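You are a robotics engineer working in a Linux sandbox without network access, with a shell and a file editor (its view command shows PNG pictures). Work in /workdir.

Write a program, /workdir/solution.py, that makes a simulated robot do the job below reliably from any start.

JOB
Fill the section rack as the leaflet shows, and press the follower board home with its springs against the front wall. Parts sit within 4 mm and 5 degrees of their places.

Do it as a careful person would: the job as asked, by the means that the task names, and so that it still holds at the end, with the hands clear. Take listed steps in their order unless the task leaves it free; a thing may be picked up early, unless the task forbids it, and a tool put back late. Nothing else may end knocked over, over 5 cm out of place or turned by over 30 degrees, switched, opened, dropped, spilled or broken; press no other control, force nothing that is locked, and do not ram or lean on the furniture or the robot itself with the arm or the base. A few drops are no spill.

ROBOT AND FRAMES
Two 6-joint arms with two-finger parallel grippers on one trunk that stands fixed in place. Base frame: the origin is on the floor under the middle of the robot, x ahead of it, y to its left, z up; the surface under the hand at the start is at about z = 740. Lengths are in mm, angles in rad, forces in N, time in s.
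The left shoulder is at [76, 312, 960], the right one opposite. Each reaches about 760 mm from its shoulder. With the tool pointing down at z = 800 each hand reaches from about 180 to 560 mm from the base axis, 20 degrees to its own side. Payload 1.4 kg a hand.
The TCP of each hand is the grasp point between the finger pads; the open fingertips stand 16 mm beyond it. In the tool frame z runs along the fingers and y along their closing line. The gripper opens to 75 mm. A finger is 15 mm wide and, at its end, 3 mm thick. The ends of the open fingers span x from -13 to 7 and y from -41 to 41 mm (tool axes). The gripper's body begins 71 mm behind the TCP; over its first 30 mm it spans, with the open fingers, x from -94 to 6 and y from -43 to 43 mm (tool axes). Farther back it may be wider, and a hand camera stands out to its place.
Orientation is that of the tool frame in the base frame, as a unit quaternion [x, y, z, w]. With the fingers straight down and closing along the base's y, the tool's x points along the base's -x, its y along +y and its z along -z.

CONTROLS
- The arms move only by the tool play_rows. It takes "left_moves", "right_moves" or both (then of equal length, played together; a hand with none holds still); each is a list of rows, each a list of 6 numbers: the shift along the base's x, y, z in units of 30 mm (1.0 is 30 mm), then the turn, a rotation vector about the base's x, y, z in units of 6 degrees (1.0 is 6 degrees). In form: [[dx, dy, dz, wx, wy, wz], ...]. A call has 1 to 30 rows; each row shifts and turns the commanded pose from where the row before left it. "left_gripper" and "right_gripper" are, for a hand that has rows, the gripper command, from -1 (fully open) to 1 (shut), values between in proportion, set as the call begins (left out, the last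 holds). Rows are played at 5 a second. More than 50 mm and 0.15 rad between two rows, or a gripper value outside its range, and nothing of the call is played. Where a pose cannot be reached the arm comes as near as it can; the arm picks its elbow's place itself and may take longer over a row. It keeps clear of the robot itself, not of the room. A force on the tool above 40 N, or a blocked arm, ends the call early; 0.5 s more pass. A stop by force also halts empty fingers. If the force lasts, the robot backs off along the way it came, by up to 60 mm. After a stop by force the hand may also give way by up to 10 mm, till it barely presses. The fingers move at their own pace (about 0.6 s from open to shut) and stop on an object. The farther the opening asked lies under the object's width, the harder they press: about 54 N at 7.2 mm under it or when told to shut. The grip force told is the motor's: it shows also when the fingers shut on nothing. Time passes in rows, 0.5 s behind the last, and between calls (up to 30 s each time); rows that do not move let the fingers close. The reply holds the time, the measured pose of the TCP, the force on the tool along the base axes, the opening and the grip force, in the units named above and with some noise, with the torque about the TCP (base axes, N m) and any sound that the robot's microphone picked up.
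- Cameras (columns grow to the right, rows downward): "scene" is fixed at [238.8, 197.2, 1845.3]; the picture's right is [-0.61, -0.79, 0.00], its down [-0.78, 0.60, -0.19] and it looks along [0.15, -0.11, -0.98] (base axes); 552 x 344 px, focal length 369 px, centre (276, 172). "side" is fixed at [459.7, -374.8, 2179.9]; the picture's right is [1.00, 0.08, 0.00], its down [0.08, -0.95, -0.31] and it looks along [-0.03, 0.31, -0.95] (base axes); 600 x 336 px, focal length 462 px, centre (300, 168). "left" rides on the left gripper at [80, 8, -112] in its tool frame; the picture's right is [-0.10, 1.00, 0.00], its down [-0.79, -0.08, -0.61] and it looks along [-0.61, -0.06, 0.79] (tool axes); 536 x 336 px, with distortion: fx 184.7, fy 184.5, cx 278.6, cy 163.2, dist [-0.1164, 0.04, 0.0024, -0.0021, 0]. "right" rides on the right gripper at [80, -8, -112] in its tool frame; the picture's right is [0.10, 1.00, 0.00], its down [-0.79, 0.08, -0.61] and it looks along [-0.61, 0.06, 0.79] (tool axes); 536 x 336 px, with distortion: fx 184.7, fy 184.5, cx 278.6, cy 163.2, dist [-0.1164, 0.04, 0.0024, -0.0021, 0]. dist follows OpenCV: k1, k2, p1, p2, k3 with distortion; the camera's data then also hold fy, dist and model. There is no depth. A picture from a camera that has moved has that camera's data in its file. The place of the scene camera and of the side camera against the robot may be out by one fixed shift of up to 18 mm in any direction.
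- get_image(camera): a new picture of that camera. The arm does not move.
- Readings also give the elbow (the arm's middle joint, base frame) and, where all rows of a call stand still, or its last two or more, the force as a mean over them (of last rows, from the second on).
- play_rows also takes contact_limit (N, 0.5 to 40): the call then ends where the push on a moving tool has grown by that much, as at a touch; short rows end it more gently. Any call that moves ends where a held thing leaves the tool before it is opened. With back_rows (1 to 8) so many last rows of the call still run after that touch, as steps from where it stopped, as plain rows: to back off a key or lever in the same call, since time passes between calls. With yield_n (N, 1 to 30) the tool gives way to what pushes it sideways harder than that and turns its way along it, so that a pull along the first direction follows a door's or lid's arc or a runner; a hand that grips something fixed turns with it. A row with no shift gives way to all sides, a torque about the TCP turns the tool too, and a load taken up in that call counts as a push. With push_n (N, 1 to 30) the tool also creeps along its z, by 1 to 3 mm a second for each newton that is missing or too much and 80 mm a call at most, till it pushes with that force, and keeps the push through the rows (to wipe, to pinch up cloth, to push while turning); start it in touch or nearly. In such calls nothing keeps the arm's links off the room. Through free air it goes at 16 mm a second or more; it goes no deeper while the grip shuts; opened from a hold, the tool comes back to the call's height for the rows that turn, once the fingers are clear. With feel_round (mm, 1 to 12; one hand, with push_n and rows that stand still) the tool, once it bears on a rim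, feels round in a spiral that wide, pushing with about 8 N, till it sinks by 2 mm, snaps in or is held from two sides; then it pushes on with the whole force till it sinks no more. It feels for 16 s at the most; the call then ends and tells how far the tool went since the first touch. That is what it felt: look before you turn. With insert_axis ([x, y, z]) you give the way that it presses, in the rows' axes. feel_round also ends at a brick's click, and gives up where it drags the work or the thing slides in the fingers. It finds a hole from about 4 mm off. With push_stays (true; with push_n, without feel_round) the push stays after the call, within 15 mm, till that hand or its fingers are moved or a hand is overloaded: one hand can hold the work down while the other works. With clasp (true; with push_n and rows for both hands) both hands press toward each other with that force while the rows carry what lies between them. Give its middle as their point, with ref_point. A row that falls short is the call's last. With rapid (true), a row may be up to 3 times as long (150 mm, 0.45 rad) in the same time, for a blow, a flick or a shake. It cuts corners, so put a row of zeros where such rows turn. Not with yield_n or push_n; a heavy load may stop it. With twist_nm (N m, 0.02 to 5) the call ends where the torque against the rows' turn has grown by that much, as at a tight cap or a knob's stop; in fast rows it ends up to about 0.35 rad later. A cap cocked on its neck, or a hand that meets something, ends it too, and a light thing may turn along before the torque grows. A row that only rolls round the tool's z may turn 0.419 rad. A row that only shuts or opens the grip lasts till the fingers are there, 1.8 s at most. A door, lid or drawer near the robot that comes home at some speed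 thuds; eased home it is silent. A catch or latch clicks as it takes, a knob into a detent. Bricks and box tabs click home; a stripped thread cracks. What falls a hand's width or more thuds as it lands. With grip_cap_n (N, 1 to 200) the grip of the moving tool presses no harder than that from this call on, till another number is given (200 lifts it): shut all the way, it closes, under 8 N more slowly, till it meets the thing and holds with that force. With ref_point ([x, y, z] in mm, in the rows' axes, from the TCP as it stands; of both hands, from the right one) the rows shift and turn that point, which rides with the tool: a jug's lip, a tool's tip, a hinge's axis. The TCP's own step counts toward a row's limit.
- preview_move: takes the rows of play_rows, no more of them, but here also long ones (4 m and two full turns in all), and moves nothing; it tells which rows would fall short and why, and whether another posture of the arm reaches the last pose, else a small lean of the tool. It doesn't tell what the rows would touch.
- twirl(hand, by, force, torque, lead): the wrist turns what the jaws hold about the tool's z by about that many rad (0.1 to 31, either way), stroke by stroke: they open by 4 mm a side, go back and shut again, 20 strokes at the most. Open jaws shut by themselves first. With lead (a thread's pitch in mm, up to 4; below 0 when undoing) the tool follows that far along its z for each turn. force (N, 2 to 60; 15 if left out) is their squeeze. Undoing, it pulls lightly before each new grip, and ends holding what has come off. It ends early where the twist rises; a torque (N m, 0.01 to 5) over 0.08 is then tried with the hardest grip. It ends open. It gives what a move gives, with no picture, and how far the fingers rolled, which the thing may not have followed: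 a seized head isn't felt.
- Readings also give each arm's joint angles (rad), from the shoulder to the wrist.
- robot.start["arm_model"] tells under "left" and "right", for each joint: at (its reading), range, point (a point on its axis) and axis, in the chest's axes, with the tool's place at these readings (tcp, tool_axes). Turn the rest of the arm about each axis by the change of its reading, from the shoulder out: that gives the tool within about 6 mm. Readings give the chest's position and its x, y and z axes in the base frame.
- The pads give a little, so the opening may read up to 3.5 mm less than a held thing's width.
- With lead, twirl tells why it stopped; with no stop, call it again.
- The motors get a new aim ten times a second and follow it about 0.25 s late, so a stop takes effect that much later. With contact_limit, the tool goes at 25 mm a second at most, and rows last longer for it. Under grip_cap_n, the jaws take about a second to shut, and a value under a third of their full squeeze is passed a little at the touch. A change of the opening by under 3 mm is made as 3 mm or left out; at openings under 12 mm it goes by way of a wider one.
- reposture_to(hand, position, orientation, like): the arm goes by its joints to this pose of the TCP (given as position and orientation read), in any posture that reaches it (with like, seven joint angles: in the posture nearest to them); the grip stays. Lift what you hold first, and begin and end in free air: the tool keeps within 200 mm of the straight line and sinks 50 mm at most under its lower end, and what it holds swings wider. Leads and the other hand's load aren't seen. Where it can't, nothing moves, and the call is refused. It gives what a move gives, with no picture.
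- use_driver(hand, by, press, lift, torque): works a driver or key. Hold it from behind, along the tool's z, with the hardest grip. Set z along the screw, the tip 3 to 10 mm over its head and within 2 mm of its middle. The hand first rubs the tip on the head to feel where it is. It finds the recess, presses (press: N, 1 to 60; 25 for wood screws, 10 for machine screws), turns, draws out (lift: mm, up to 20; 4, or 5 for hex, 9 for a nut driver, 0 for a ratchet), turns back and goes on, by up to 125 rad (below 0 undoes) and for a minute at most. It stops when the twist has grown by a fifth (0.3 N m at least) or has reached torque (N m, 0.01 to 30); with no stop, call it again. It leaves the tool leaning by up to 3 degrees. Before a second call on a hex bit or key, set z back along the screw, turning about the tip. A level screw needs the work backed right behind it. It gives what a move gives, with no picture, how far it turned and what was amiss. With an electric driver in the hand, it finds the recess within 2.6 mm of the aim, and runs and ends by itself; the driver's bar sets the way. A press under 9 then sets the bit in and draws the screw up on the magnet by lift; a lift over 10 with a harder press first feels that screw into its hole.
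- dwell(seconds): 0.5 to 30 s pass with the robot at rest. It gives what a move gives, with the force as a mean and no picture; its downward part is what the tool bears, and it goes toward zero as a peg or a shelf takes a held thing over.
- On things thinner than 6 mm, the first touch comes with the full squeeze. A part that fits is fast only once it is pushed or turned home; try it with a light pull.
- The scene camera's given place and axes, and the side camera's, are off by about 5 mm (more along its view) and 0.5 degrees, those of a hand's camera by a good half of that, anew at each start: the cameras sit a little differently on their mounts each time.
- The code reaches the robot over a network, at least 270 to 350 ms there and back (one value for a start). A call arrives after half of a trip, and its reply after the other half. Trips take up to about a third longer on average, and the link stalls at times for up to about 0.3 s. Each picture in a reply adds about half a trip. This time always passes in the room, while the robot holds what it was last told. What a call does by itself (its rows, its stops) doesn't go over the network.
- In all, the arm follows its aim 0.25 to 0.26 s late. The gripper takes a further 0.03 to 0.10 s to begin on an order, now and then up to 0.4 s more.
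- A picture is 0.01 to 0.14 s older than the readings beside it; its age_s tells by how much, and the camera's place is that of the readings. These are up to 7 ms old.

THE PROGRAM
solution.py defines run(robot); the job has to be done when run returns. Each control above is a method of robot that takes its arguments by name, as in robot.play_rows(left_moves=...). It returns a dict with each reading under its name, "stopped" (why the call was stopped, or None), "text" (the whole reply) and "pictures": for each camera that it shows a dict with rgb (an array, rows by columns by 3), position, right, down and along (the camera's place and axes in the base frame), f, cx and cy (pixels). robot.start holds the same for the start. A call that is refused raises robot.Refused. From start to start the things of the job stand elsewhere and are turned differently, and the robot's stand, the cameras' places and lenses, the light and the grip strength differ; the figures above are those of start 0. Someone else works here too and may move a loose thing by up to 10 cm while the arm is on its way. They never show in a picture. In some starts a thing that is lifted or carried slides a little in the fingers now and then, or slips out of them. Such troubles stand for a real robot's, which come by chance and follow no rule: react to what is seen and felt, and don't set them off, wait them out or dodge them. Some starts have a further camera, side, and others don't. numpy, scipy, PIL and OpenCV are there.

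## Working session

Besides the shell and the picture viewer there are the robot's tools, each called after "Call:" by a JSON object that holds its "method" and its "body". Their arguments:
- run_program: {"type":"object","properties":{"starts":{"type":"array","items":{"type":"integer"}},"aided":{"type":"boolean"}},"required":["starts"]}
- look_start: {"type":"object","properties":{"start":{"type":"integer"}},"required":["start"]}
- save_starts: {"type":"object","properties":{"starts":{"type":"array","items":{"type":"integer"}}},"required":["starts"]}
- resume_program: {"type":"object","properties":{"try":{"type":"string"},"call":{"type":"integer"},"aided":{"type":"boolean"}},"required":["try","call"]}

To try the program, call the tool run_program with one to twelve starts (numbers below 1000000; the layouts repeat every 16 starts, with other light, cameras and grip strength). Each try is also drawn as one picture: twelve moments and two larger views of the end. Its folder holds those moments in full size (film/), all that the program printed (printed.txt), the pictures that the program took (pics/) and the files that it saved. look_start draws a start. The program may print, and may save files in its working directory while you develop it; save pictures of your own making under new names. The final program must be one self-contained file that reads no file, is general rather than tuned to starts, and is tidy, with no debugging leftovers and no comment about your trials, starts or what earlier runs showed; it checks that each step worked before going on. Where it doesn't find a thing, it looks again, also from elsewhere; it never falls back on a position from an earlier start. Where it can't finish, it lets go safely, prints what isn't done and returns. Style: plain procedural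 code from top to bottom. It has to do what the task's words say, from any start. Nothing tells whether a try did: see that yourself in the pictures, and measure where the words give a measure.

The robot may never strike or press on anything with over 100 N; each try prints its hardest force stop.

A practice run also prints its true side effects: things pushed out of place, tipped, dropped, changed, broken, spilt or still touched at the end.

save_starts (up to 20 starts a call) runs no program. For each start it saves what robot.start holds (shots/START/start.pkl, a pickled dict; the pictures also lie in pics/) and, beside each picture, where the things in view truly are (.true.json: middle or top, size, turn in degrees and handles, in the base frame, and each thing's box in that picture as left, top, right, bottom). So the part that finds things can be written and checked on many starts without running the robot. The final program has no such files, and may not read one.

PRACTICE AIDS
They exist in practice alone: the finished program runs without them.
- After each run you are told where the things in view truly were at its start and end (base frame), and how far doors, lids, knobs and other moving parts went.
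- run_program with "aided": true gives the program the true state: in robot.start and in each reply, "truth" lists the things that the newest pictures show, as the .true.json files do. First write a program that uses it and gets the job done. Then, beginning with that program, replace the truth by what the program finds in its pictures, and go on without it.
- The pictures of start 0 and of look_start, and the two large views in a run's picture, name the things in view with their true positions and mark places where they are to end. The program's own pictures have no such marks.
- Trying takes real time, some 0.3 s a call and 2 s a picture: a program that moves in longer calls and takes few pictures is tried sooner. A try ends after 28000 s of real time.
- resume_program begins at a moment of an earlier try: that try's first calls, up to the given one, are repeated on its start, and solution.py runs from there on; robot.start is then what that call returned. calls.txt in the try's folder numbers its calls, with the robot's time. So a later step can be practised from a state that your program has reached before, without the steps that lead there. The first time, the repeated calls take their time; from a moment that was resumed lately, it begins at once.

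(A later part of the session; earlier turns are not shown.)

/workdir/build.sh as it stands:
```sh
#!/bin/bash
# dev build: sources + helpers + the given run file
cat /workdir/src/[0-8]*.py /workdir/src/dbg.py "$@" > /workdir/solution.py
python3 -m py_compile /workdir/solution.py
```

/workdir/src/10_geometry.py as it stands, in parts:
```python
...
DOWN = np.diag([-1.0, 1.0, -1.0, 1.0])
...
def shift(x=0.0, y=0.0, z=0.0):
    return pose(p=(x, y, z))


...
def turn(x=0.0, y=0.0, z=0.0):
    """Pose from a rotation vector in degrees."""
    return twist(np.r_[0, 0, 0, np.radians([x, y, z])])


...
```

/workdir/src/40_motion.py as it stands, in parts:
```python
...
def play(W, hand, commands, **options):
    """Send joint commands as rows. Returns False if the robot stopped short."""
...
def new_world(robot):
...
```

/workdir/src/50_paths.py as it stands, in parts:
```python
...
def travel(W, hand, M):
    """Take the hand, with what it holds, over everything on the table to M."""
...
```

Call:
{"method": "run_program", "body": {"starts": [5,13,14,0], "aided": true}}

```text
start 5: the program ran to its end; ended at 427 s after 209 calls; force stops 0; side effects: sr sep2 is still touched; picture: runs/012_start5/film.png
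truly, at the start (base frame, mm): section rack middle [360.0, 40.0, 798.0], turned -90.0 degrees; separator middle [375.0, 439.0, 792.0], turned 0.0 degrees; separator middle [375.0, 406.0, 792.0], turned 0.0 degrees; separator middle [375.0, 371.0, 792.0], turned 0.0 degrees; comb section middle [463.0, 286.0, 794.0], turned -93.0 degrees; comb section middle [491.0, -180.0, 794.0], turned 84.0 degrees; comb section middle [379.0, 270.0, 794.0], turned -76.0 degrees; comb section middle [394.0, -193.0, 794.0], turned -81.0 degrees; comb section middle [292.0, 239.0, 794.0], turned -96.0 degrees; comb section middle [305.0, -166.0, 794.0], turned -90.0 degrees; comb section middle [195.0, 262.0, 794.0], turned -81.0 degrees; comb section middle [231.0, -137.0, 796.0], turned -39.0 degrees; sprung follower board middle [375.0, -304.0, 802.0], turned 180.0 degrees; leaflet middle [641.0, 161.0, 873.0], turned -98.0 degrees
truly, at the end (base frame, mm): section rack middle [360.0, 40.0, 798.0], turned -90.0 degrees; separator middle [375.0, 439.0, 792.0], turned 0.0 degrees; separator middle [375.0, 406.0, 792.0], turned 0.0 degrees; separator middle [370.0, 42.0, 905.0], turned -90.0 degrees; comb section middle [463.0, 286.0, 794.0], turned -93.0 degrees; comb section middle [491.0, -180.0, 794.0], turned 84.0 degrees; comb section middle [379.0, 270.0, 794.0], turned -76.0 degrees; comb section middle [394.0, -193.0, 794.0], turned -81.0 degrees; comb section middle [292.0, 239.0, 794.0], turned -96.0 degrees; comb section middle [305.0, -166.0, 794.0], turned -90.0 degrees; comb section middle [195.0, 262.0, 794.0], turned -81.0 degrees; comb section middle [231.0, -137.0, 796.0], turned -39.0 degrees; sprung follower board middle [375.0, -304.0, 802.0], turned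 180.0 degrees; leaflet middle [641.0, 161.0, 873.0], turned -98.0 degrees

start 13: the program ran to its end; ended at 430 s after 208 calls; force stops 0; side effects: sr sep2 is still touched; picture: runs/012_start13/film.png
truly, at the start (base frame, mm): section rack middle [431.0, 11.0, 798.0], turned -87.0 degrees; separator middle [425.0, 389.0, 792.0], turned 0.0 degrees; separator middle [425.0, 356.0, 792.0], turned 0.0 degrees; separator middle [425.0, 321.0, 792.0], turned 0.0 degrees; comb section middle [521.0, 237.0, 794.0], turned -88.0 degrees; comb section middle [506.0, -247.0, 794.0], turned -99.0 degrees; comb section middle [436.0, 223.0, 794.0], turned -97.0 degrees; comb section middle [420.0, -251.0, 794.0], turned -93.0 degrees; comb section middle [346.0, 226.0, 794.0], turned -88.0 degrees; comb section middle [334.0, -218.0, 794.0], turned -90.0 degrees; comb section middle [268.0, 237.0, 794.0], turned -89.0 degrees; comb section middle [245.0, -208.0, 794.0], turned -82.0 degrees; sprung follower board middle [425.0, -354.0, 802.0], turned -180.0 degrees
truly, at the end (base frame, mm): section rack middle [432.0, 11.0, 798.0], turned -87.0 degrees; separator middle [425.0, 389.0, 792.0], turned 0.0 degrees; separator middle [425.0, 356.0, 792.0], turned 0.0 degrees; separator middle [439.0, 13.0, 905.0], turned -87.0 degrees; comb section middle [521.0, 237.0, 794.0], turned -88.0 degrees; comb section middle [506.0, -247.0, 794.0], turned -99.0 degrees; comb section middle [436.0, 223.0, 794.0], turned -97.0 degrees; comb section middle [420.0, -251.0, 794.0], turned -93.0 degrees; comb section middle [346.0, 226.0, 794.0], turned -88.0 degrees; comb section middle [334.0, -218.0, 794.0], turned -90.0 degrees; comb section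 middle [268.0, 237.0, 794.0], turned -89.0 degrees; comb section middle [245.0, -208.0, 794.0], turned -82.0 degrees; sprung follower board middle [425.0, -354.0, 802.0], turned -180.0 degrees; leaflet middle [722.0, 0.0, 873.0], turned -102.0 degrees

start 14: the program ran to its end; ended at 432 s after 217 calls; force stops 0; side effects: sr sep2 is still touched; picture: runs/012_start14/film.png
truly, at the start (base frame, mm): section rack middle [400.0, -49.0, 798.0], turned -92.0 degrees; separator middle [425.0, 339.0, 792.0], turned 0.0 degrees; separator middle [425.0, 306.0, 792.0], turned 0.0 degrees; separator middle [425.0, 271.0, 792.0], turned 0.0 degrees; comb section middle [505.0, 185.0, 794.0], turned -96.0 degrees; comb section middle [517.0, -300.0, 794.0], turned -90.0 degrees; comb section middle [429.0, 167.0, 794.0], turned -94.0 degrees; comb section middle [439.0, -274.0, 794.0], turned -79.0 degrees; comb section middle [350.0, 168.0, 794.0], turned -82.0 degrees; comb section middle [355.0, -303.0, 794.0], turned -86.0 degrees; comb section middle [233.0, 193.0, 794.0], turned -93.0 degrees; comb section middle [241.0, -267.0, 794.0], turned -98.0 degrees; sprung follower board middle [425.0, -404.0, 802.0], turned -180.0 degrees
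truly, at the end (base frame, mm): section rack middle [400.0, -49.0, 798.0], turned -92.0 degrees; separator middle [425.0, 339.0, 792.0], turned 0.0 degrees; separator middle [425.0, 306.0, 792.0], turned 0.0 degrees; separator middle [412.0, -50.0, 913.0], turned -92.0 degrees; comb section middle [505.0, 185.0, 794.0], turned -96.0 degrees; comb section middle [517.0, -300.0, 794.0], turned -90.0 degrees; comb section middle [429.0, 167.0, 794.0], turned -94.0 degrees; comb section middle [439.0, -274.0, 794.0], turned -79.0 degrees; comb section middle [350.0, 168.0, 794.0], turned -82.0 degrees; comb section middle [355.0, -303.0, 794.0], turned -86.0 degrees; comb section middle [233.0, 193.0, 794.0], turned -93.0 degrees; comb section middle [241.0, -267.0, 794.0], turned -98.0 degrees; sprung follower board middle [425.0, -404.0, 802.0], turned -180.0 degrees; leaflet middle [715.0, 59.0, 873.0], turned -92.0 degrees

start 0: the program ran to its end; ended at 530 s after 273 calls; force stops 0; side effects: sr sep2 is still touched; picture: runs/012_start0/film.png
truly, at the start (base frame, mm): section rack middle [501.0, 31.0, 798.0], turned 3.0 degrees; separator middle [475.0, 439.0, 792.0], turned 0.0 degrees; separator middle [475.0, 406.0, 792.0], turned 0.0 degrees; separator middle [475.0, 371.0, 792.0], turned 0.0 degrees; comb section middle [625.0, 242.0, 794.0], turned -67.0 degrees; comb section middle [648.0, -176.0, 794.0], turned -82.0 degrees; comb section middle [508.0, 280.0, 794.0], turned -81.0 degrees; comb section middle [498.0, -173.0, 794.0], turned -80.0 degrees; comb section middle [396.0, 282.0, 794.0], turned -97.0 degrees; comb section middle [403.0, -178.0, 794.0], turned -89.0 degrees; comb section middle [299.0,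 291.0, 794.0], turned -68.0 degrees; comb section middle [306.0, -75.0, 794.0], turned -100.0 degrees; sprung follower board middle [475.0, -304.0, 802.0], turned -180.0 degrees
truly, at the end (base frame, mm): section rack middle [501.0, 31.0, 798.0], turned 3.0 degrees; separator middle [475.0, 439.0, 792.0], turned 0.0 degrees; separator middle [475.0, 406.0, 792.0], turned 0.0 degrees; separator middle [509.0, 40.0, 918.0], turned 3.0 degrees; comb section middle [625.0, 242.0, 794.0], turned -67.0 degrees; comb section middle [648.0, -176.0, 794.0], turned -82.0 degrees; comb section middle [508.0, 280.0, 794.0], turned -81.0 degrees; comb section middle [498.0, -173.0, 794.0], turned -80.0 degrees; comb section middle [396.0, 282.0, 794.0], turned -97.0 degrees; comb section middle [403.0, -178.0, 794.0], turned -89.0 degrees; comb section middle [299.0, 291.0, 794.0], turned -68.0 degrees; comb section middle [306.0, -75.0, 794.0], turned -100.0 degrees; sprung follower board middle [475.0, -304.0, 802.0], turned -180.0 degrees; leaflet middle [824.0, 113.0, 873.0], turned -94.0 degrees
```

```bash
cd /workdir && grep -v "look" runs/012_start5/out.txt | cut -c1-170; grep -v "look" runs/012_start13/out.txt | cut -c1-170
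```

```text
l dq [ 0.   0.7  0.5  4.3 -0.1 -0.3] sag [ 0.3 -0.   0.6] base [19.8  0.9 -1.   0.  -0.  -0. ] mount [4.  4.1 2.1] [-0.2 -0.  -0.3] trim [-0.4  0.5  0.5] [ 0.1 -0.  -0.1]
r dq [ 0.3  0.7 -0.1 -1.1 -0.  -2.8] sag [ 0.3 -0.1  0.6] base [-4.9 -0.8  0.3 -0.  -0.   0. ] mount [-1.1 -1.1  2.1] [0.1 0.1 0.2] trim [-0.8 -0.4 -0.2] [-0.1  0.   0. ]
--- way 0.0 left [ 0.   0.  82.5] [180.   0. 180.]
park True
  in hand [ 0.  -0.4  0.2] [-0.1 -0.   0. ] 1.0
TRIAL 0 0 0 0 s -1.0
  hover [ 114.06    1.14  135.15 -111.51    1.07  121.29] err 2.1 T [ -2.  13. 172.] tilt 4 foot 121.0 rack [360.0, 40.0] -90.0
  hover [ 114.82   -0.58  136.14 -110.71   -0.78  121.5 ] err 1.1 T [ -1.  11. 172.] tilt 4 foot 121.0 rack [360.0, 40.0] -90.0
  after [ 115.25    0.15  127.97 -110.15    0.58  111.53] slip [-0.2 -0.   0. ] [-0.  -0.1  0.1] T [ -1.  12. 163.] tilt 4 foot 111.0 rack [360.0, 40.0] -90.0
  after [ 113.66   -1.21  101.14 -112.27   -0.2    95.52] slip [ 0.1 -0.  -0.1] [ 0.  -1.1 -0. ] T [ -1.  11. 142.] tilt 1 foot 97.0 rack [360.0, 40.0] -90.0
TRIAL 1 0 0 2.5 s -1.0
  hover [ 115.05   -1.67  132.18 -110.67   -0.95  121.02] err 3.3 T [ -1.  12. 170.] tilt 3 foot 122.0 rack [360.0, 40.0] -90.0
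  hover [ 115.03    0.73  138.08 -110.51    1.05  123.58] err 1.8 T [ -1.  13. 174.] tilt 3 foot 124.0 rack [360.0, 40.0] -90.0
  hover [ 115.81   -0.44  137.77 -109.7    -0.72  122.91] err 1.0 T [  0.  13. 174.] tilt 4 foot 123.0 rack [360.0, 40.0] -90.0
  after [ 110.16    3.6   127.69 -115.63    1.02  118.34] slip [ 0.1  0.  -0.1] [0.1 1.4 0. ] T [ -5.  13. 166.] tilt 3 foot 116.0 rack [360.0, 40.0] -90.0
  after [ 103.65    1.13  100.48 -121.82    1.4   115.94] slip [-0.  -0.  -0.1] [-0.1  3.1 -0.1] T [ -7.  12. 152.] tilt 4 foot 100.0 rack [360.0, 40.0] -90.0
TRIAL 2 0 2 2.5 s -1.0
  hover [ 115.98    2.82  141.01 -109.17    2.02  121.51] err 2.0 T [ -1.  14. 175.] tilt 4 foot 123.0 rack [360.0, 40.0] -90.0
  hover [ 114.84    2.95  137.58 -110.73    2.73  123.69] err 1.2 T [ -2.  14. 174.] tilt 3 foot 124.0 rack [360.0, 40.0] -90.0
  after [ 112.41    3.07  127.08 -113.39    2.63  117.52] slip [-0.3  0.  -0.1] [0.  1.2 0.1] T [ -3.  14. 166.] tilt 3 foot 116.0 rack [360.0, 40.0] -90.0
  after [ 113.13    1.65  114.66 -112.85    2.82  116.98] slip [ 0.2  0.  -0.4] [0.3 2.7 0.2] T [ -1.  14. 160.] tilt 0 foot 116.0 rack [360.0, 40.0] -90.0
TRIAL 3 0 -2 2.5 s -1.0
  hover [ 115.63   -3.85  136.65 -109.8    -2.98  120.64] err 2.0 T [  0.   8. 172.] tilt 4 foot 119.0 rack [360.0, 40.0] -90.0
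  hover [ 115.07   -2.4   138.27 -110.36   -1.92  122.25] err 0.6 T [ -1.   9. 174.] tilt 4 foot 121.0 rack [360.0, 40.0] -90.0
  after [ 115.75   -0.94  127.01 -109.37   -0.64  107.15] slip [ 0.3 -0.1  0. ] [-0.1 -0.9 -0. ] T [ -1.  11. 160.] tilt 5 foot 108.0 rack [360.0, 40.0] -90.0
  after [ 112.45   -2.11   95.07 -113.53   -0.76   97.69] slip [-0.3  0.   0.1] [-0.   1.1  0.1] T [ -1.  10. 140.] tilt 0 foot 96.0 rack [360.0, 40.0] -90.0
TRIAL 4 2 0 2.5 s -1.0
  hover [ 114.56    1.46  140.77 -110.56    1.71  120.82] err 2.5 T [ -3.  13. 174.] tilt 5 foot 121.0 rack [360.0, 40.0] -90.0
  hover [ 113.8    -0.15  137.69 -111.64   -0.44  121.72] err 0.8 T [ -2.  11. 173.] tilt 4 foot 122.0 rack [360.0, 40.0] -90.0
  after [ 113.48   -0.01  124.59 -111.84   -0.21  107.1 ] slip [ 0.2 -0.1  0.1] [-0.1 -0.7 -0. ] T [ -3.  12. 160.] tilt 4 foot 108.0 rack [360.0, 40.0] -90.0
  after [ 112.62   -1.93   96.   -113.37   -0.62   96.88] slip [-0.1  0.  -0.2] [-0.   0.7  0. ] T [ -1.  11. 140.] tilt 0 foot 96.0 rack [360.0, 40.0] -90.0
TRIAL 5 -2 0 2.5 s -1.0
  hover [ 116.45   -0.16  135.91 -109.06   -0.32  121.14] err 1.2 T [  1.  12. 172.] tilt 4 foot 120.0 rack [360.0, 40.0] -90.0
  after [ 115.95   -1.19  123.93 -109.32   -0.77  105.75] slip [ 0.2 -0.  -0.1] [-0.  -1.  -0.1] T [ -1.  11. 159.] tilt 4 foot 107.0 rack [360.0, 40.0] -90.0
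  after [ 112.74   -2.12   93.48 -113.22   -0.69   97.52] slip [-0.1  0.  -0.1] [-0.   1.   0.1] T [  0.  11. 139.] tilt 1 foot 93.0 rack [360.0, 40.0] -90.0
TRIAL 6 0 1.2 0 s -1.0
  hover [ 116.1     1.46  140.02 -109.22    1.6   122.51] err 1.4 T [ -1.  13. 174.] tilt 4 foot 123.0 rack [360.0, 40.0] -90.0
  hover [ 114.36    0.34  136.23 -111.21    0.57  122.41] err 1.4 T [ -2.  12. 173.] tilt 3 foot 122.0 rack [360.0, 40.0] -90.0
  hover [ 115.56    1.7   136.48 -110.      1.91  122.32] err 0.9 T [ -1.  13. 173.] tilt 4 foot 122.0 rack [360.0, 40.0] -90.0
  after [ 115.6     0.45  127.38 -109.71    0.6   109.82] slip [-0.1 -0.   0. ] [ 0.  -0.1 -0. ] T [ -1.  12. 162.] tilt 4 foot 110.0 rack [360.0, 40.0] -90.0
  after [ 114.09   -1.9    99.66 -111.84   -0.42   94.21] slip [ 0.1 -0.  -0.4] [-0.1 -1.2 -0.1] T [ -1.  11. 140.] tilt 1 foot 96.0 rack [360.0, 40.0] -90.0
TRIAL 7 0 -1.2 0 s -1.0
  hover [ 113.97   -2.98  134.37 -111.78   -2.04  123.64] err 2.8 T [ -1.   9. 172.] tilt 3 foot 123.0 rack [360.0, 40.0] -90.0
  hover [ 115.18   -1.33  136.67 -110.33   -1.44  121.89] err 0.6 T [ -1.  11. 173.] tilt 4 foot 122.0 rack [360.0, 40.0] -90.0
  after [ 113.59   -2.76  125.54 -112.25   -2.14  116.84] slip [-0.1 -0.  -0.1] [-0.   1.6 -0.1] T [ -1.   9. 165.] tilt 2 foot 116.0 rack [360.0, 40.0] -90.0
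  after [ 111.57   -2.19   93.2  -114.41   -0.82   95.75] slip [-0.1  0.1 -0. ] [0.  0.9 0.1] T [ -1.  11. 138.] tilt 1 foot 93.0 rack [360.0, 40.0] -90.0
TRIAL 8 0 0 0 s -1.0
  hover [ 114.77    2.06  141.07 -110.34    1.97  121.03] err 2.7 T [ -2.  13. 174.] tilt 5 foot 121.0 rack [360.0, 40.0] -90.0
  hover [ 115.81   -0.83  139.71 -109.52   -0.47  122.31] err 1.4 T [  0.  11. 174.] tilt 4 foot 122.0 rack [360.0, 40.0] -90.0
  hover [ 115.05    0.16  139.29 -110.32    0.47  122.36] err 0.8 T [ -1.  11. 174.] tilt 4 foot 123.0 rack [360.0, 40.0] -90.0
  after [ 114.18    1.08  125.59 -111.28    0.58  109.97] slip [ 0.  -0.   0.1] [-0.  -0.2  0. ] T [ -2.  12. 161.] tilt 3 foot 111.0 rack [360.0, 40.0] -90.0
  after [ 113.03   -1.45   94.93 -112.97   -0.9    95.78] slip [-0.2  0.  -0.1] [-0.   0.1 -0.1] T [ -1.  11. 139.] tilt 1 foot 94.0 rack [360.0, 40.0] -90.0
TRIAL 9 0 0 1.5 s -1.0
  hover [ 113.64    1.21  134.92 -111.95    1.19  121.22] err 2.5 T [ -2.  13. 171.] tilt 3 foot 121.0 rack [360.0, 40.0] -90.0
  hover [ 114.99   -0.4   135.52 -110.53   -0.27  120.87] err 1.2 T [ -1.  11. 172.] tilt 4 foot 120.0 rack [360.0, 40.0] -90.0
  after [ 114.69   -0.12  124.66 -110.68    0.61  107.87] slip [ 0.2 -0.1  0. ] [-0.  -0.4  0. ] T [ -1.  11. 160.] tilt 4 foot 108.0 rack [360.0, 40.0] -90.0
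  after [ 112.63   -0.29   96.85 -113.37   -0.66   96.25] slip [-0.1  0.1 -0.2] [ 0.1 -0.1 -0. ] T [ -1.  11. 140.] tilt 0 foot 96.0 rack [360.0, 40.0] -90.0
l dq [ 0.4  0.6 -0.1  2.4  1.4 -0.1] sag [ 0.5 -0.1  0.5] base [ 8.5 -1.2 -1.6  0.  -0.  -0. ] mount [1.5 1.1 0.1] [-0.2 -0.1 -0.1] trim [-0.3 -0.6  0.5] [-0.  -0.   0.1]
r dq [-0.   1.1 -0.1 -2.7 -0.8  1.6] sag [ 0.4 -0.1  0.7] base [-11.6  -4.4   1.3  -0.   -0.   -0. ] mount [1.7 2.1 4.7] [-0.4 -0.1  0.1] trim [-0.2 -0.8 -0.1] [0.1 0.  0
--- way 0.6589549045767594 left [-24.3   0.   82.6] [180.  10. 180.]
park True
  in hand [ 0.3 -0.3  0.2] [-0.1  0.2  0.2] 1.1
TRIAL 0 0 0 0 s -1.0
  hover [ 115.54   -2.09  142.63 -109.87   -0.53  126.29] err 3.2 T [  0.6  11.  178. ] tilt 4 foot 126.0 rack [431.0, 11.0] -87.0
  hover [ 114.81   -0.16  136.89 -110.7     0.38  122.07] err 0.6 T [ -0.3  13.  173. ] tilt 3 foot 123.0 rack [431.0, 11.0] -87.0
  after [ 116.18   -0.11  124.24 -109.15   -0.73  106.89] slip [ 0.1 -0.   0. ] [-0.  -0.3 -0. ] T [  0.6  12.  159. ] tilt 4 foot 108.0 rack [431.0, 11.0] -87.0
  after [ 112.09   -0.41   98.03 -113.91   -1.17   98.87] slip [-0.1  0.  -0. ] [0.  0.3 0.1] T [ -0.4  12.  142. ] tilt 1 foot 97.0 rack [431.0, 11.0] -87.0
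TRIAL 1 0 0 2.5 s -1.0
  hover [ 115.13   -0.14  137.21 -110.41    0.02  122.85] err 0.5 T [  0.6  12.  173. ] tilt 4 foot 122.0 rack [431.0, 11.0] -87.0
  after [ 116.57    0.8   126.78 -108.83    0.3   110.3 ] slip [-0.   0.  -0.3] [-0.  -0.1 -0. ] T [  1.7  12.9 162. ] tilt 4 foot 110.0 rack [431.0, 11.0] -87.0
  after [ 112.63   -0.54   97.84 -113.37   -0.52   98.2 ] slip [-0.2  0.  -0.1] [-0.  0.  0.] T [  0.6  12.  142. ] tilt 0 foot 98.0 rack [431.0, 11.0] -87.0
TRIAL 2 0 2 2.5 s -1.0
  hover [ 116.98    2.46  140.11 -108.37    2.04  123.05] err 2.2 T [  1.8  14.9 175. ] tilt 4 foot 123.0 rack [431.0, 11.0] -87.0
  hover [ 114.9     2.46  137.8  -110.57    2.12  122.25] err 0.6 T [ -0.2  15.  173. ] tilt 4 foot 122.0 rack [431.0, 11.0] -87.0
  after [ 114.14    3.63  130.77 -111.38    1.86  116.26] slip [-0.1  0.   0. ] [ 0.   0.3 -0.1] T [ -0.2  15.  167. ] tilt 4 foot 116.0 rack [431.0, 11.0] -87.0
  after [ 113.07    3.28  116.03 -112.92    2.07  116.28] slip [ 0.  0. -0.] [-0.   0.3 -0.1] T [  0.7  13.  160. ] tilt 1 foot 116.0 rack [432.0, 11.0] -87.0
TRIAL 3 0 -2 2.5 s -1.0
  hover [ 114.56   -0.63  135.35 -110.79   -1.66  118.36] err 2.0 T [ -0.5  10.  170. ] tilt 4 foot 118.0 rack [432.0, 11.0] -87.0
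  hover [ 115.15   -2.86  137.78 -110.27   -2.39  121.64] err 0.9 T [ -0.5   9.  173. ] tilt 4 foot 122.0 rack [432.0, 11.0] -87.0
  after [ 115.1    -1.38  123.54 -110.37   -1.74  108.  ] slip [ 0. -0.  0.] [-0.  0.  0.] T [  0.5  10.  159. ] tilt 4 foot 108.0 rack [432.0, 11.0] -87.0
  after [ 115.56   -0.41  103.62 -110.22   -1.24   93.74] slip [-0.3 -0.1  0.1] [-0.1 -2.5  0. ] T [ -0.4  11.  141. ] tilt 0 foot 97.0 rack [432.0, 11.0] -87.0
TRIAL 4 2 0 2.5 s -1.0
  hover [ 111.71    0.53  131.74 -114.21    1.41  125.47] err 3.4 T [ -2.3  13.1 172. ] tilt 2 foot 126.0 rack [432.0, 11.0] -87.0
  hover [ 112.25    0.41  134.88 -113.36   -0.41  121.65] err 2.0 T [ -2.3  13.1 172. ] tilt 4 foot 122.0 rack [432.0, 11.0] -87.0
  hover [ 114.99    0.41  141.01 -110.42    0.53  124.63] err 3.1 T [ -0.3  14.  176. ] tilt 5 foot 125.0 rack [432.0, 11.0] -87.0
  after [ 111.47   -0.2   125.63 -114.09   -1.15  111.49] slip [ 0.   0.  -0.1] [-0.   0.4 -0. ] T [ -3.4  11.2 162. ] tilt 4 foot 111.0 rack [432.0, 11.0] -87.0
  after [ 111.66   -0.62   98.37 -114.33   -0.77   95.72] slip [ 0.  -0.   0.1] [-0.  -0.1  0. ] T [ -0.5  10.  141. ] tilt 1 foot 95.0 rack [432.0, 11.0] -87.0
TRIAL 5 -2 0 2.5 s -1.0
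  hover [ 117.02   -0.82  138.42 -108.41   -1.13  122.33] err 1.2 T [  1.6  10.9 174. ] tilt 4 foot 123.0 rack [432.0, 11.0] -87.0
  after [ 116.5    -0.41  125.16 -108.87   -1.36  108.32] slip [ 0.1 -0.  -0. ] [-0.  -0.4  0. ] T [  0.6  11.  160. ] tilt 4 foot 109.0 rack [432.0, 11.0] -87.0
  after [ 112.05   -1.01   95.37 -113.94   -0.46   98.17] slip [-0.  -0.  -0.2] [-0.1  0.6  0.1] T [  0.6  12.  141. ] tilt 1 foot 96.0 rack [431.0, 11.0] -87.0
TRIAL 6 0 1.2 0 s -1.0
  hover [ 115.38    3.01  141.31 -109.88    2.83  123.09] err 2.5 T [  0.7  14.  176. ] tilt 4 foot 123.0 rack [432.0, 11.0] -87.0
  hover [ 114.61    1.83  138.68 -110.81    2.34  122.61] err 1.3 T [ -1.3  14.1 174. ] tilt 4 foot 123.0 rack [432.0, 11.0] -87.0
  hover [ 114.99    1.78  139.08 -110.38    1.52  122.19] err 0.9 T [ -0.3  13.  174. ] tilt 4 foot 122.0 rack [432.0, 11.0] -87.0
  after [ 115.8     1.51  133.04 -109.57    1.71  116.22] slip [-0.1  0.  -0. ] [-0.   0.1 -0. ] T [  0.7  13.  168. ] tilt 4 foot 116.0 rack [432.0, 11.0] -87.0
  after [ 115.17    1.69  116.27 -110.82    2.61  116.56] slip [ 0.1 -0.  -0.3] [0.1 0.9 0. ] T [  3.6  11.8 160. ] tilt 2 foot 116.0 rack [432.0, 11.0] -87.0
TRIAL 7 0 -1.2 0 s -1.0
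  hover [ 114.26    0.44  137.41 -111.11    0.1   120.66] err 1.9 T [ -2.4  12.1 167. ] tilt 1 foot 121.0 rack [432.0, 11.0] -87.0
  hover [ 115.      0.43  137.29 -110.49   -0.01  122.2 ] err 1.7 T [ -1.4  12.1 168. ] tilt 1 foot 123.0 rack [432.0, 11.0] -87.0
  hover [ 115.73   -0.49  138.16 -109.69   -1.    121.99] err 0.9 T [ -0.4  11.  169. ] tilt 1 foot 122.0 rack [432.0, 11.0] -87.0
  after [ 111.69   -0.62  118.34 -114.29   -0.41  115.36] slip [0.1 0.  0.8] [0.  3.3 0. ] T [ -0.4  11.  158. ] tilt 1 foot 112.0 rack [432.0, 11.0] -87.0
  after [ 115.16   -2.01  104.17 -110.52   -1.72   92.16] slip [ 0.1 -0.   0.1] [-0.1 -3.  -0.1] T [ -0.5  10.  138. ] tilt 0 foot 93.0 rack [432.0, 11.0] -87.0
TRIAL 8 0 0 0 s -1.0
  hover [ 116.48   -0.5   135.16 -109.17    0.52  122.7 ] err 1.9 T [  1.6  11.9 170. ] tilt 1 foot 123.0 rack [432.0, 11.0] -87.0
  hover [ 115.37    0.01  138.19 -110.07    0.17  122.36] err 0.6 T [ -0.4  12.  171. ] tilt 2 foot 123.0 rack [432.0, 11.0] -87.0
  after [ 115.65    2.82  129.36 -110.05    3.97  117.92] slip [ 0.2 -0.   0.7] [0.  1.9 0.1] T [  1.7  13.9 166. ] tilt 3 foot 116.0 rack [432.0, 11.0] -87.0
  after [ 115.32    2.58  117.51 -110.68    3.97  116.76] slip [ 0.  -0.   0.2] [0. 1. 0.] T [  2.7  13.9 160. ] tilt 2 foot 116.0 rack [432.0, 11.0] -87.0
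TRIAL 9 0 0 1.5 s -1.0
  hover [ 114.64    1.89  134.85 -110.84    0.96  119.53] err 2.5 T [ -0.4  12.  170. ] tilt 4 foot 119.0 rack [432.0, 11.0] -87.0
  hover [ 115.71    0.06  138.67 -109.69    0.16  122.24] err 0.7 T [  0.6  12.  173. ] tilt 4 foot 122.0 rack [432.0, 11.0] -87.0
  after [ 114.56   -2.13  122.55 -110.94   -1.65  107.47] slip [ 0.1 -0.   0.2] [-0.1 -0.1  0.1] T [ -0.5  10.  158. ] tilt 3 foot 107.0 rack [432.0, 11.0] -87.0
  after [ 112.66   -1.82   95.55 -113.34   -1.7    95.72] slip [ 0.1 -0.1  0.2] [-0.1 -0.3  0. ] T [  0.5  10.  139. ] tilt 1 foot 94.0 rack [432.0, 11.0] -87.0
```

```bash
cd /workdir && for s in 14 0; do grep -v "look" runs/012_start$s/out.txt | awk '/TRIAL/{printf "\n%s\n",$0;next} /hover/{h=$0;next} /after/{if(h)print h; h="";print;next} {print}' | cut -c1-150; done; grep -A8 "TRIAL 7" runs/012_start13/out.txt | cut -c1-100
```

```text
l dq [-0.6  1.1 -0.1  2.2 -1.6  0.7] sag [ 0.5 -0.1  0.7] base [ 8.3  0.8  1.   0.  -0.   0. ] mount [-1.6  1.7 -3. ] [-0.   0.   0.1] trim [0.6 0.  0
r dq [ 0.3  0.5 -0.1 -0.4  1.3  0.1] sag [ 0.3 -0.1  0.6] base [-2.   1.  -0.6 -0.  -0.   0. ] mount [ 2.8  0.5 -3.3] [-0.1  0.1  0.1] trim [-0.2  0.2
--- way 1.0 left [ 1.4  0.  82.7] [180.  20. 180.]
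park True
  in hand [ 0.1 -0.3  0.1] [-0.1 -0.   0.1] 1.0

TRIAL 0 0 0 0 s -1.0
  hover [ 115.09    0.19  137.67 -110.39   -0.54  122.38] err 0.6 T [ -0.4  11.  174. ] tilt 4 foot 122.0 rack [400.0, -49.0] -92.0
  after [ 114.37   -3.42  132.43 -111.06   -3.1   116.34] slip [ 0.1  0.  -0.1] [ 0.1  0.1 -0. ] T [ -1.3   8.  168. ] tilt 4 foot 116.0 rack [400.0, 
  after [ 111.91   -1.15   95.29 -114.05   -0.52   99.28] slip [ 0.  -0.1  0.1] [-0.   1.4  0. ] T [ -0.3  10.  141. ] tilt 1 foot 95.0 rack [400.0, -

TRIAL 1 0 0 2.5 s -1.0
  hover [ 114.69   -0.89  138.18 -110.74   -0.58  122.21] err 1.1 T [ -1.4  11.  174. ] tilt 4 foot 122.0 rack [400.0, -49.0] -92.0
  after [ 115.06   -2.22  122.69 -110.39   -0.83  106.87] slip [-0.2  0.   0.1] [ 0.  -0.2  0.1] T [ -0.3  10.  159. ] tilt 4 foot 107.0 rack [400.0, 
  after [ 113.3    -0.89   99.7  -112.68   -1.06   96.57] slip [-0.1 -0.1 -0. ] [-0.  -0.8 -0.1] T [ -1.3  10.  142. ] tilt 0 foot 98.0 rack [400.0, -

TRIAL 2 0 2 2.5 s -1.0
  hover [ 114.8     1.27  136.02 -110.75    1.63  121.82] err 1.2 T [ -0.4  12.  173. ] tilt 4 foot 122.0 rack [400.0, -49.0] -92.0
  after [ 113.37   -0.29  123.16 -112.31   -0.94  111.19] slip [-0.3  0.1 -0. ] [-0.   0.4  0. ] T [ -2.4  10.9 161. ] tilt 3 foot 110.0 rack [400.0, 
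  after [ 112.88   -0.39  100.04 -113.11   -0.03   98.1 ] slip [ 0.  -0.  -0.2] [-0.  -0.5  0. ] T [ -0.4  11.  143. ] tilt 0 foot 98.0 rack [400.0, -

TRIAL 3 0 -2 2.5 s -1.0
  hover [ 114.67   -1.54  137.6  -110.86   -1.77  123.07] err 0.9 T [ -0.3   9.  174. ] tilt 4 foot 123.0 rack [400.0, -49.0] -92.0
  after [ 114.52   -3.03  132.77 -110.89   -3.64  116.57] slip [-0.1  0.  -0.2] [ 0.1  0.2 -0. ] T [ -1.3   8.  168. ] tilt 4 foot 116.0 rack [400.0, 
  after [ 113.68   -3.45  115.85 -112.31   -2.41  117.94] slip [ 0.1 -0.  -0.2] [0.1 2.7 0.2] T [  0.7   8.  161. ] tilt 0 foot 116.0 rack [400.0, -49

TRIAL 4 2 0 2.5 s -1.0
  hover [ 113.28    0.11  137.28 -112.17   -0.07  121.49] err 0.3 T [ -2.4  10.9 173. ] tilt 4 foot 121.0 rack [400.0, -49.0] -92.0
  after [ 113.79   -1.98  125.94 -111.54   -0.66  108.65] slip [-0.1  0.   0.2] [-0.1 -0.2  0. ] T [ -3.3   9.9 161. ] tilt 4 foot 109.0 rack [400.0, 
  after [ 112.49   -1.4    99.57 -113.5    -0.41   97.76] slip [ 0.2 -0.1 -0.1] [-0.  -0.4 -0.1] T [ -1.4  11.  143. ] tilt 0 foot 98.0 rack [400.0, -

TRIAL 5 -2 0 2.5 s -1.0
  hover [ 117.38   -0.37  137.23 -108.14   -0.85  122.45] err 0.9 T [  1.6  11.1 174. ] tilt 4 foot 123.0 rack [400.0, -49.0] -92.0
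  after [ 115.28    0.08  129.54 -110.31   -2.19  116.09] slip [-0.1  0.   0. ] [ 0.   0.3 -0.1] T [ -0.3  10.  167. ] tilt 3 foot 116.0 rack [400.0, 
  after [ 112.04   -0.7    97.26 -113.96   -1.11   98.06] slip [-0.  -0.  -0.1] [-0.  -0.1  0. ] T [ -1.4  11.  142. ] tilt 0 foot 97.0 rack [400.0, -

TRIAL 6 0 1.2 0 s -1.0
  hover [ 114.56    1.96  137.73 -110.92    1.36  122.42] err 1.0 T [ -1.5  13.  174. ] tilt 4 foot 122.0 rack [400.0, -49.0] -92.0
  after [ 116.8     0.12  125.35 -108.52    0.92  107.88] slip [ 0.2 -0.  -0.1] [-0.  -0.4  0. ] T [  0.6  12.  161. ] tilt 4 foot 109.0 rack [400.0, 
  after [ 119.87    1.42  116.54 -105.96    3.35  108.16] slip [-0.2 -0.   0. ] [ 0.1 -0.1  0.1] T [  4.5  13.2 156. ] tilt 2 foot 109.0 rack [400.0, 

TRIAL 7 0 -1.2 0 s -1.0
  hover [ 115.04   -2.27  138.54 -110.47   -2.58  123.73] err 1.6 T [ -0.3  10.  176. ] tilt 4 foot 125.0 rack [400.0, -49.0] -92.0
  after [ 114.19    0.09  126.19 -111.4    -0.28  112.59] slip [-0.1  0.   0.1] [-0.   0.4  0. ] T [ -1.4  11.  163. ] tilt 4 foot 112.0 rack [400.0, 
  after [ 111.51   -0.28  102.38 -114.49   -0.66  101.88] slip [ 0.   0.  -0.2] [ 0.  -0.   0.1] T [ -1.4  11.  146. ] tilt 0 foot 101.0 rack [400.0, 

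TRIAL 8 0 0 0 s -1.0
  hover [ 115.08   -0.31  138.13 -110.28   -0.32  121.26] err 0.5 T [ -0.4  11.  173. ] tilt 4 foot 121.0 rack [400.0, -49.0] -92.0
  after [ 114.15    0.42  124.71 -111.34   -0.41  109.53] slip [ 0. -0. -0.] [-0.   0.1  0. ] T [ -1.4  11.  161. ] tilt 4 foot 109.0 rack [400.0, -49
  after [ 110.86   -0.33  100.61 -115.13   -0.56  102.87] slip [-0.   0.  -0.1] [0.1 0.4 0. ] T [ -1.4  11.  146. ] tilt 0 foot 101.0 rack [400.0, -49

TRIAL 9 0 0 1.5 s -1.0
  hover [ 115.41   -0.52  137.88 -110.01   -0.02  121.68] err 0.6 T [ -0.4  11.  174. ] tilt 4 foot 121.0 rack [400.0, -49.0] -92.0
  after [ 116.15    1.51  130.37 -109.33    1.89  115.11] slip [-0.2  0.   0.1] [-0.   0.2 -0. ] T [  0.5  13.  167. ] tilt 4 foot 114.0 rack [400.0, 
  after [ 112.31   -0.29  102.15 -113.69   -0.11  102.81] slip [-0.1 -0.  -0. ] [0.1 0.1 0.1] T [ -0.4  11.  146. ] tilt 0 foot 102.0 rack [400.0, -49
l dq [-1.   0.4  0.3  3.5 -3.1  1.1] sag [ 0.5 -0.2  0.6] base [15.4  3.6 -1.   0.  -0.   0. ] mount [-1.2  3.1 -3.6] [-0.1  0.2 -0.1] trim [-0.2 -0.3
r dq [-0.2  0.3  0.  -2.8 -0.5 -4.1] sag [ 0.4 -0.   0.7] base [-12.6   2.2  -0.1  -0.   -0.   -0. ] mount [ 0.9 -1.8 -2.6] [-0.1  0.1  0.1] trim [-0.
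--- way 1.0 left [ 1.4  0.  82.7] [180.  20. 180.]
park True
  in hand [ 0.1 -0.1  0.1] [ 0.  -0.1 -0.1] 1.0

TRIAL 0 0 0 0 s -1.0
  hover [ 117.51   -1.35  142.06 -107.84   -1.63  124.94] err 3.4 T [  1.5   9.9 178. ] tilt 5 foot 125.0 rack [501.0, 31.0] 3.0
  after [ 115.41    0.08  124.43 -110.14   -0.1   110.23] slip [-0.   0.  -0.2] [0.1 0.6 0. ] T [  0.6  11.  162. ] tilt 5 foot 109.0 rack [501.0, 31.
  after [ 111.1     0.12   95.44 -114.9     0.05   94.85] slip [ 0.1 -0.  -0. ] [ 0.  -0.5  0. ] T [ -1.4  11.1 140. ] tilt 1 foot 94.0 rack [501.0, 3

TRIAL 1 0 0 2.5 s -1.0
  hover [ 114.09   -0.4   137.77 -111.41    0.07  122.86] err 1.3 T [ -1.4  11.1 175. ] tilt 5 foot 122.0 rack [501.0, 31.0] 3.0
  after [ 115.3     1.95  122.74 -110.3    -0.23  109.33] slip [-0.   0.  -0.1] [-0.   0.7  0. ] T [  0.6  12.  161. ] tilt 5 foot 107.0 rack [501.0, 
  after [ 112.76   -0.46  100.53 -113.2    -0.81   96.31] slip [-0.   0.  -0.1] [-0.  -1.2 -0. ] T [ -1.5  10.1 143. ] tilt 1 foot 97.0 rack [501.0, 3

TRIAL 2 0 2 2.5 s -1.0
  hover [ 116.19    2.6   139.15 -109.18    1.95  122.28] err 1.3 T [  0.7  13.  175. ] tilt 5 foot 122.0 rack [501.0, 31.0] 3.0
  after [ 115.79    2.83  118.5  -109.82    1.53  105.25] slip [-0.1  0.  -0.1] [-0.   0.3 -0. ] T [  0.7  13.  156. ] tilt 4 foot 105.0 rack [501.0, 
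  after [ 120.23    0.23  115.85 -105.51   -0.31  105.01] slip [-0.2 -0.  -0.1] [-0.1 -0.8 -0.1] T [  4.6  11.8 155. ] tilt 3 foot 106.0 rack [501.0, 

TRIAL 3 0 -2 2.5 s -1.0
  hover [ 115.54   -1.22  137.96 -109.91   -1.2   122.11] err 0.9 T [  0.5  10.  174. ] tilt 4 foot 122.0 rack [501.0, 31.0] 3.0
  after [ 118.09   -7.23  127.86 -107.15   -6.67  109.34] slip [ 0.  -0.   0.1] [-0.  -0.5 -0. ] T [  2.3   4.9 163. ] tilt 5 foot 110.0 rack [501.0, 
  after [ 120.61   -2.54  115.87 -105.2    -2.8   106.69] slip [ 0.1 -0.  -0.2] [-0.1 -0.2 -0. ] T [  6.5   8.7 156. ] tilt 2 foot 108.0 rack [501.0, 

TRIAL 4 2 0 2.5 s -1.0
  hover [ 113.68    0.68  138.84 -111.75    0.35  122.79] err 1.0 T [ -1.4  11.1 175. ] tilt 4 foot 122.0 rack [501.0, 31.0] 3.0
  after [ 111.41   -1.01  127.3  -114.1    -0.31  112.43] slip [0.  0.1 0.1] [ 0.   0.3 -0.1] T [ -4.4  11.2 164. ] tilt 4 foot 111.0 rack [501.0, 31.
  after [ 111.35   -0.28   99.86 -114.63   -0.79   96.77] slip [ 0.1 -0.  -0. ] [ 0.  -0.5  0. ] T [ -1.4  11.1 143. ] tilt 1 foot 97.0 rack [501.0, 3

TRIAL 5 -2 0 2.5 s -1.0
  hover [ 117.67    0.17  139.66 -107.74   -0.42  123.41] err 1.1 T [  2.6  10.9 176. ] tilt 4 foot 124.0 rack [501.0, 31.0] 3.0
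  after [ 115.89   -2.7   124.01 -109.69   -1.93  110.15] slip [ 0.1  0.  -0.2] [-0.   0.4 -0. ] T [  0.5  10.  161. ] tilt 4 foot 110.0 rack [501.0, 
  after [ 112.82   -1.19   98.12 -113.17   -0.23   99.08] slip [-0.1  0.   0. ] [ 0.   0.2 -0. ] T [  0.6  11.  143. ] tilt 0 foot 98.0 rack [501.0, 3

TRIAL 6 0 1.2 0 s -1.0
  hover [ 115.39    0.95  138.14 -110.05    0.9   122.25] err 0.4 T [  0.7  13.  175. ] tilt 5 foot 122.0 rack [501.0, 31.0] 3.0
  after [ 113.99    3.1   132.04 -111.49    2.57  116.8 ] slip [-0.2  0.  -0. ] [-0.   0.2  0.1] T [ -1.3  14.1 169. ] tilt 5 foot 116.0 rack [501.0, 
  after [ 119.22   -0.28  115.89 -106.76    0.07  112.72] slip [ 0.  -0.  -0.1] [-0.1  1.2 -0.2] T [  5.7  12.7 159. ] tilt 1 foot 114.0 rack [501.0, 

TRIAL 7 0 -1.2 0 s -1.0
  hover [ 115.94   -0.95  137.24 -109.49   -1.16  121.28] err 0.8 T [  0.5  10.  174. ] tilt 4 foot 121.0 rack [501.0, 31.0] 3.0
  after [ 113.61   -0.45  123.95 -112.06   -0.73  111.72] slip [ 0.   0.  -0.2] [0.  0.5 0. ] T [ -0.4  11.  162. ] tilt 4 foot 111.0 rack [501.0, 31.
  after [ 112.18   -0.1    99.69 -113.82   -0.49  100.84] slip [-0.1 -0.   0. ] [ 0.1  0.2 -0. ] T [ -0.4  11.  145. ] tilt 1 foot 99.0 rack [501.0, 3

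TRIAL 8 0 0 0 s -1.0
  hover [ 115.31    0.6   137.18 -110.05    0.1   120.31] err 0.9 T [  0.6  12.  173. ] tilt 5 foot 119.0 rack [501.0, 31.0] 3.0
  after [ 119.47   -1.19  132.97 -105.66   -1.88  113.18] slip [ 0.1 -0.  -0. ] [-0.  -0.2  0.1] T [  3.6  10.8 167. ] tilt 6 foot 113.0 rack [501.0, 
  after [ 120.3    -2.12  116.98 -105.35   -2.14  104.41] slip [-0.  -0.1 -0.1] [-0.1 -1.3 -0.1] T [  5.5   9.7 155. ] tilt 3 foot 107.0 rack [501.0, 

TRIAL 9 0 0 1.5 s -1.0
  hover [ 114.84   -0.21  136.51 -110.65    0.3   121.33] err 0.8 T [ -0.4  11.  174. ] tilt 4 foot 121.0 rack [501.0, 31.0] 3.0
  after [ 118.51   -0.86  133.02 -106.68   -1.46  113.94] slip [ 0.  -0.   0.2] [-0.  -0.1  0. ] T [  3.6  10.8 168. ] tilt 5 foot 114.0 rack [501.0, 
  after [ 121.85   -2.3   116.09 -103.93   -3.07  106.01] slip [-0.2 -0.  -0.2] [-0.1 -0.4 -0. ] T [  7.5   9.6 155. ] tilt 3 foot 107.0 rack [501.0, 
TRIAL 7 0 -1.2 0 s -1.0
    look 42  lr 83 83 48 53 78 80 70 - 73 84 83 85 -
  hover [ 114.26    0.44  137.41 -111.11    0.1   120.66] err 1.9 T [ -2.4  12.1 167. ] tilt 1 foot 
    look 43  lr 82 90 50 59 79 77 72 - 72 79 85 85 -
  hover [ 115.      0.43  137.29 -110.49   -0.01  122.2 ] err 1.7 T [ -1.4  12.1 168. ] tilt 1 foot 
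    look 44  lr 83 90 50 55 79 81 72 - 72 89 85 83 -
  hover [ 115.73   -0.49  138.16 -109.69   -1.    121.99] err 0.9 T [ -0.4  11.  169. ] tilt 1 foot 
    look 45  lr 83 89 51 57 79 80 71 - 73 84 86 84 -
  after [ 111.69   -0.62  118.34 -114.29   -0.41  115.36] slip [0.1 0.  0.8] [0.  3.3 0. ] T [ -0.4 
```

```bash
cd /workdir && cat > ex/e7.py <<'E'

def run(robot):
    W = new_world(robot); h = 'left'
    M = shift(430, 100, 960) @ turn(x=-10, y=-10) @ turn(z=-90) @ DOWN
    travel(W, h, M); q0 = W['joints'][h].copy(); out = []
    def cmd(tag, *ds):
        play(W, h, q0 + np.radians(np.array([np.zeros(6) + d for d in ds])))
        out.append((tag, np.zeros(6) + ds[-1], np.degrees(W['joints'][h] - q0), W['reading']['t']))
    for k in range(8):
        cmd('A', -3, -3, -3); cmd('A', 2, 2, 2)
    cmd('B', -3, -3)
    for d in np.arange(-3, 2.5, 0.1): cmd('B', d)
    for d in np.arange(2.5, -3, -0.1): cmd('B', d)
    for d in np.arange(-3, 2.5, 0.1): cmd('B', d)
    for k in range(12):
        cmd('c', -3, -3); cmd('C', *[1 + 0.1 * k] * 3)
    for k in range(10):
        cmd('d', -3, -3); cmd('D', *np.linspace(-3, 2, 14))
    for k in range(10):
        cmd('e', -3, -3); cmd('E', *[1.0 + a * (-1) ** (i // 2) for i, a in enumerate(np.linspace(2.2, 0, 20))])
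    cmd('f', -3, -3)
    for k in range(10): cmd('F', 2)
    pickle.dump(out, open('steps.pkl', 'wb'))
E
./build.sh ex/common.py ex/e7.py
```

```text
(no output)
```

Call:
{"method": "run_program", "body": {"starts": [14,13], "aided": true}}

```text
start 14: the program ran to its end; ended at 408 s after 258 calls; force stops 0; side effects: none; picture: runs/013_start14/film.png
truly, at the start (base frame, mm): section rack middle [400.0, -49.0, 798.0], turned -92.0 degrees; separator middle [425.0, 339.0, 792.0], turned 0.0 degrees; separator middle [425.0, 306.0, 792.0], turned 0.0 degrees; separator middle [425.0, 271.0, 792.0], turned 0.0 degrees; comb section middle [505.0, 185.0, 794.0], turned -96.0 degrees; comb section middle [517.0, -300.0, 794.0], turned -90.0 degrees; comb section middle [429.0, 167.0, 794.0], turned -94.0 degrees; comb section middle [439.0, -274.0, 794.0], turned -79.0 degrees; comb section middle [350.0, 168.0, 794.0], turned -82.0 degrees; comb section middle [355.0, -303.0, 794.0], turned -86.0 degrees; comb section middle [233.0, 193.0, 794.0], turned -93.0 degrees; comb section middle [241.0, -267.0, 794.0], turned -98.0 degrees; sprung follower board middle [425.0, -404.0, 802.0], turned -180.0 degrees
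truly, at the end (base frame, mm): section rack middle [400.0, -49.0, 798.0], turned -92.0 degrees; separator middle [425.0, 339.0, 792.0], turned 0.0 degrees; separator middle [425.0, 306.0, 792.0], turned 0.0 degrees; separator middle [425.0, 271.0, 792.0], turned 0.0 degrees; comb section middle [505.0, 185.0, 794.0], turned -96.0 degrees; comb section middle [517.0, -300.0, 794.0], turned -90.0 degrees; comb section middle [429.0, 167.0, 794.0], turned -94.0 degrees; comb section middle [439.0, -274.0, 794.0], turned -79.0 degrees; comb section middle [350.0, 168.0, 794.0], turned -82.0 degrees; comb section middle [355.0, -303.0, 794.0], turned -86.0 degrees; comb section middle [233.0, 193.0, 794.0], turned -93.0 degrees; comb section middle [241.0, -267.0, 794.0], turned -98.0 degrees; sprung follower board middle [425.0, -404.0, 802.0], turned -180.0 degrees; leaflet middle [715.0, 59.0, 873.0], turned -92.0 degrees

start 13: the program ran to its end; ended at 419 s after 258 calls; force stops 0; side effects: none; picture: runs/013_start13/film.png
truly, at the start (base frame, mm): section rack middle [431.0, 11.0, 798.0], turned -87.0 degrees; separator middle [425.0, 389.0, 792.0], turned 0.0 degrees; separator middle [425.0, 356.0, 792.0], turned 0.0 degrees; separator middle [425.0, 321.0, 792.0], turned 0.0 degrees; comb section middle [521.0, 237.0, 794.0], turned -88.0 degrees; comb section middle [506.0, -247.0, 794.0], turned -99.0 degrees; comb section middle [436.0, 223.0, 794.0], turned -97.0 degrees; comb section middle [420.0, -251.0, 794.0], turned -93.0 degrees; comb section middle [346.0, 226.0, 794.0], turned -88.0 degrees; comb section middle [334.0, -218.0, 794.0], turned -90.0 degrees; comb section middle [268.0, 237.0, 794.0], turned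 -89.0 degrees; comb section middle [245.0, -208.0, 794.0], turned -82.0 degrees; sprung follower board middle [425.0, -354.0, 802.0], turned -180.0 degrees
truly, at the end (base frame, mm): section rack middle [431.0, 11.0, 798.0], turned -87.0 degrees; separator middle [425.0, 389.0, 792.0], turned 0.0 degrees; separator middle [425.0, 356.0, 792.0], turned 0.0 degrees; separator middle [425.0, 321.0, 792.0], turned 0.0 degrees; comb section middle [521.0, 237.0, 794.0], turned -88.0 degrees; comb section middle [506.0, -247.0, 794.0], turned -99.0 degrees; comb section middle [436.0, 223.0, 794.0], turned -97.0 degrees; comb section middle [420.0, -251.0, 794.0], turned -93.0 degrees; comb section middle [346.0, 226.0, 794.0], turned -88.0 degrees; comb section middle [334.0, -218.0, 794.0], turned -90.0 degrees; comb section middle [268.0, 237.0, 794.0], turned -89.0 degrees; comb section middle [245.0, -208.0, 794.0], turned -82.0 degrees; sprung follower board middle [425.0, -354.0, 802.0], turned -180.0 degrees; leaflet middle [722.0, 0.0, 873.0], turned -102.0 degrees
```

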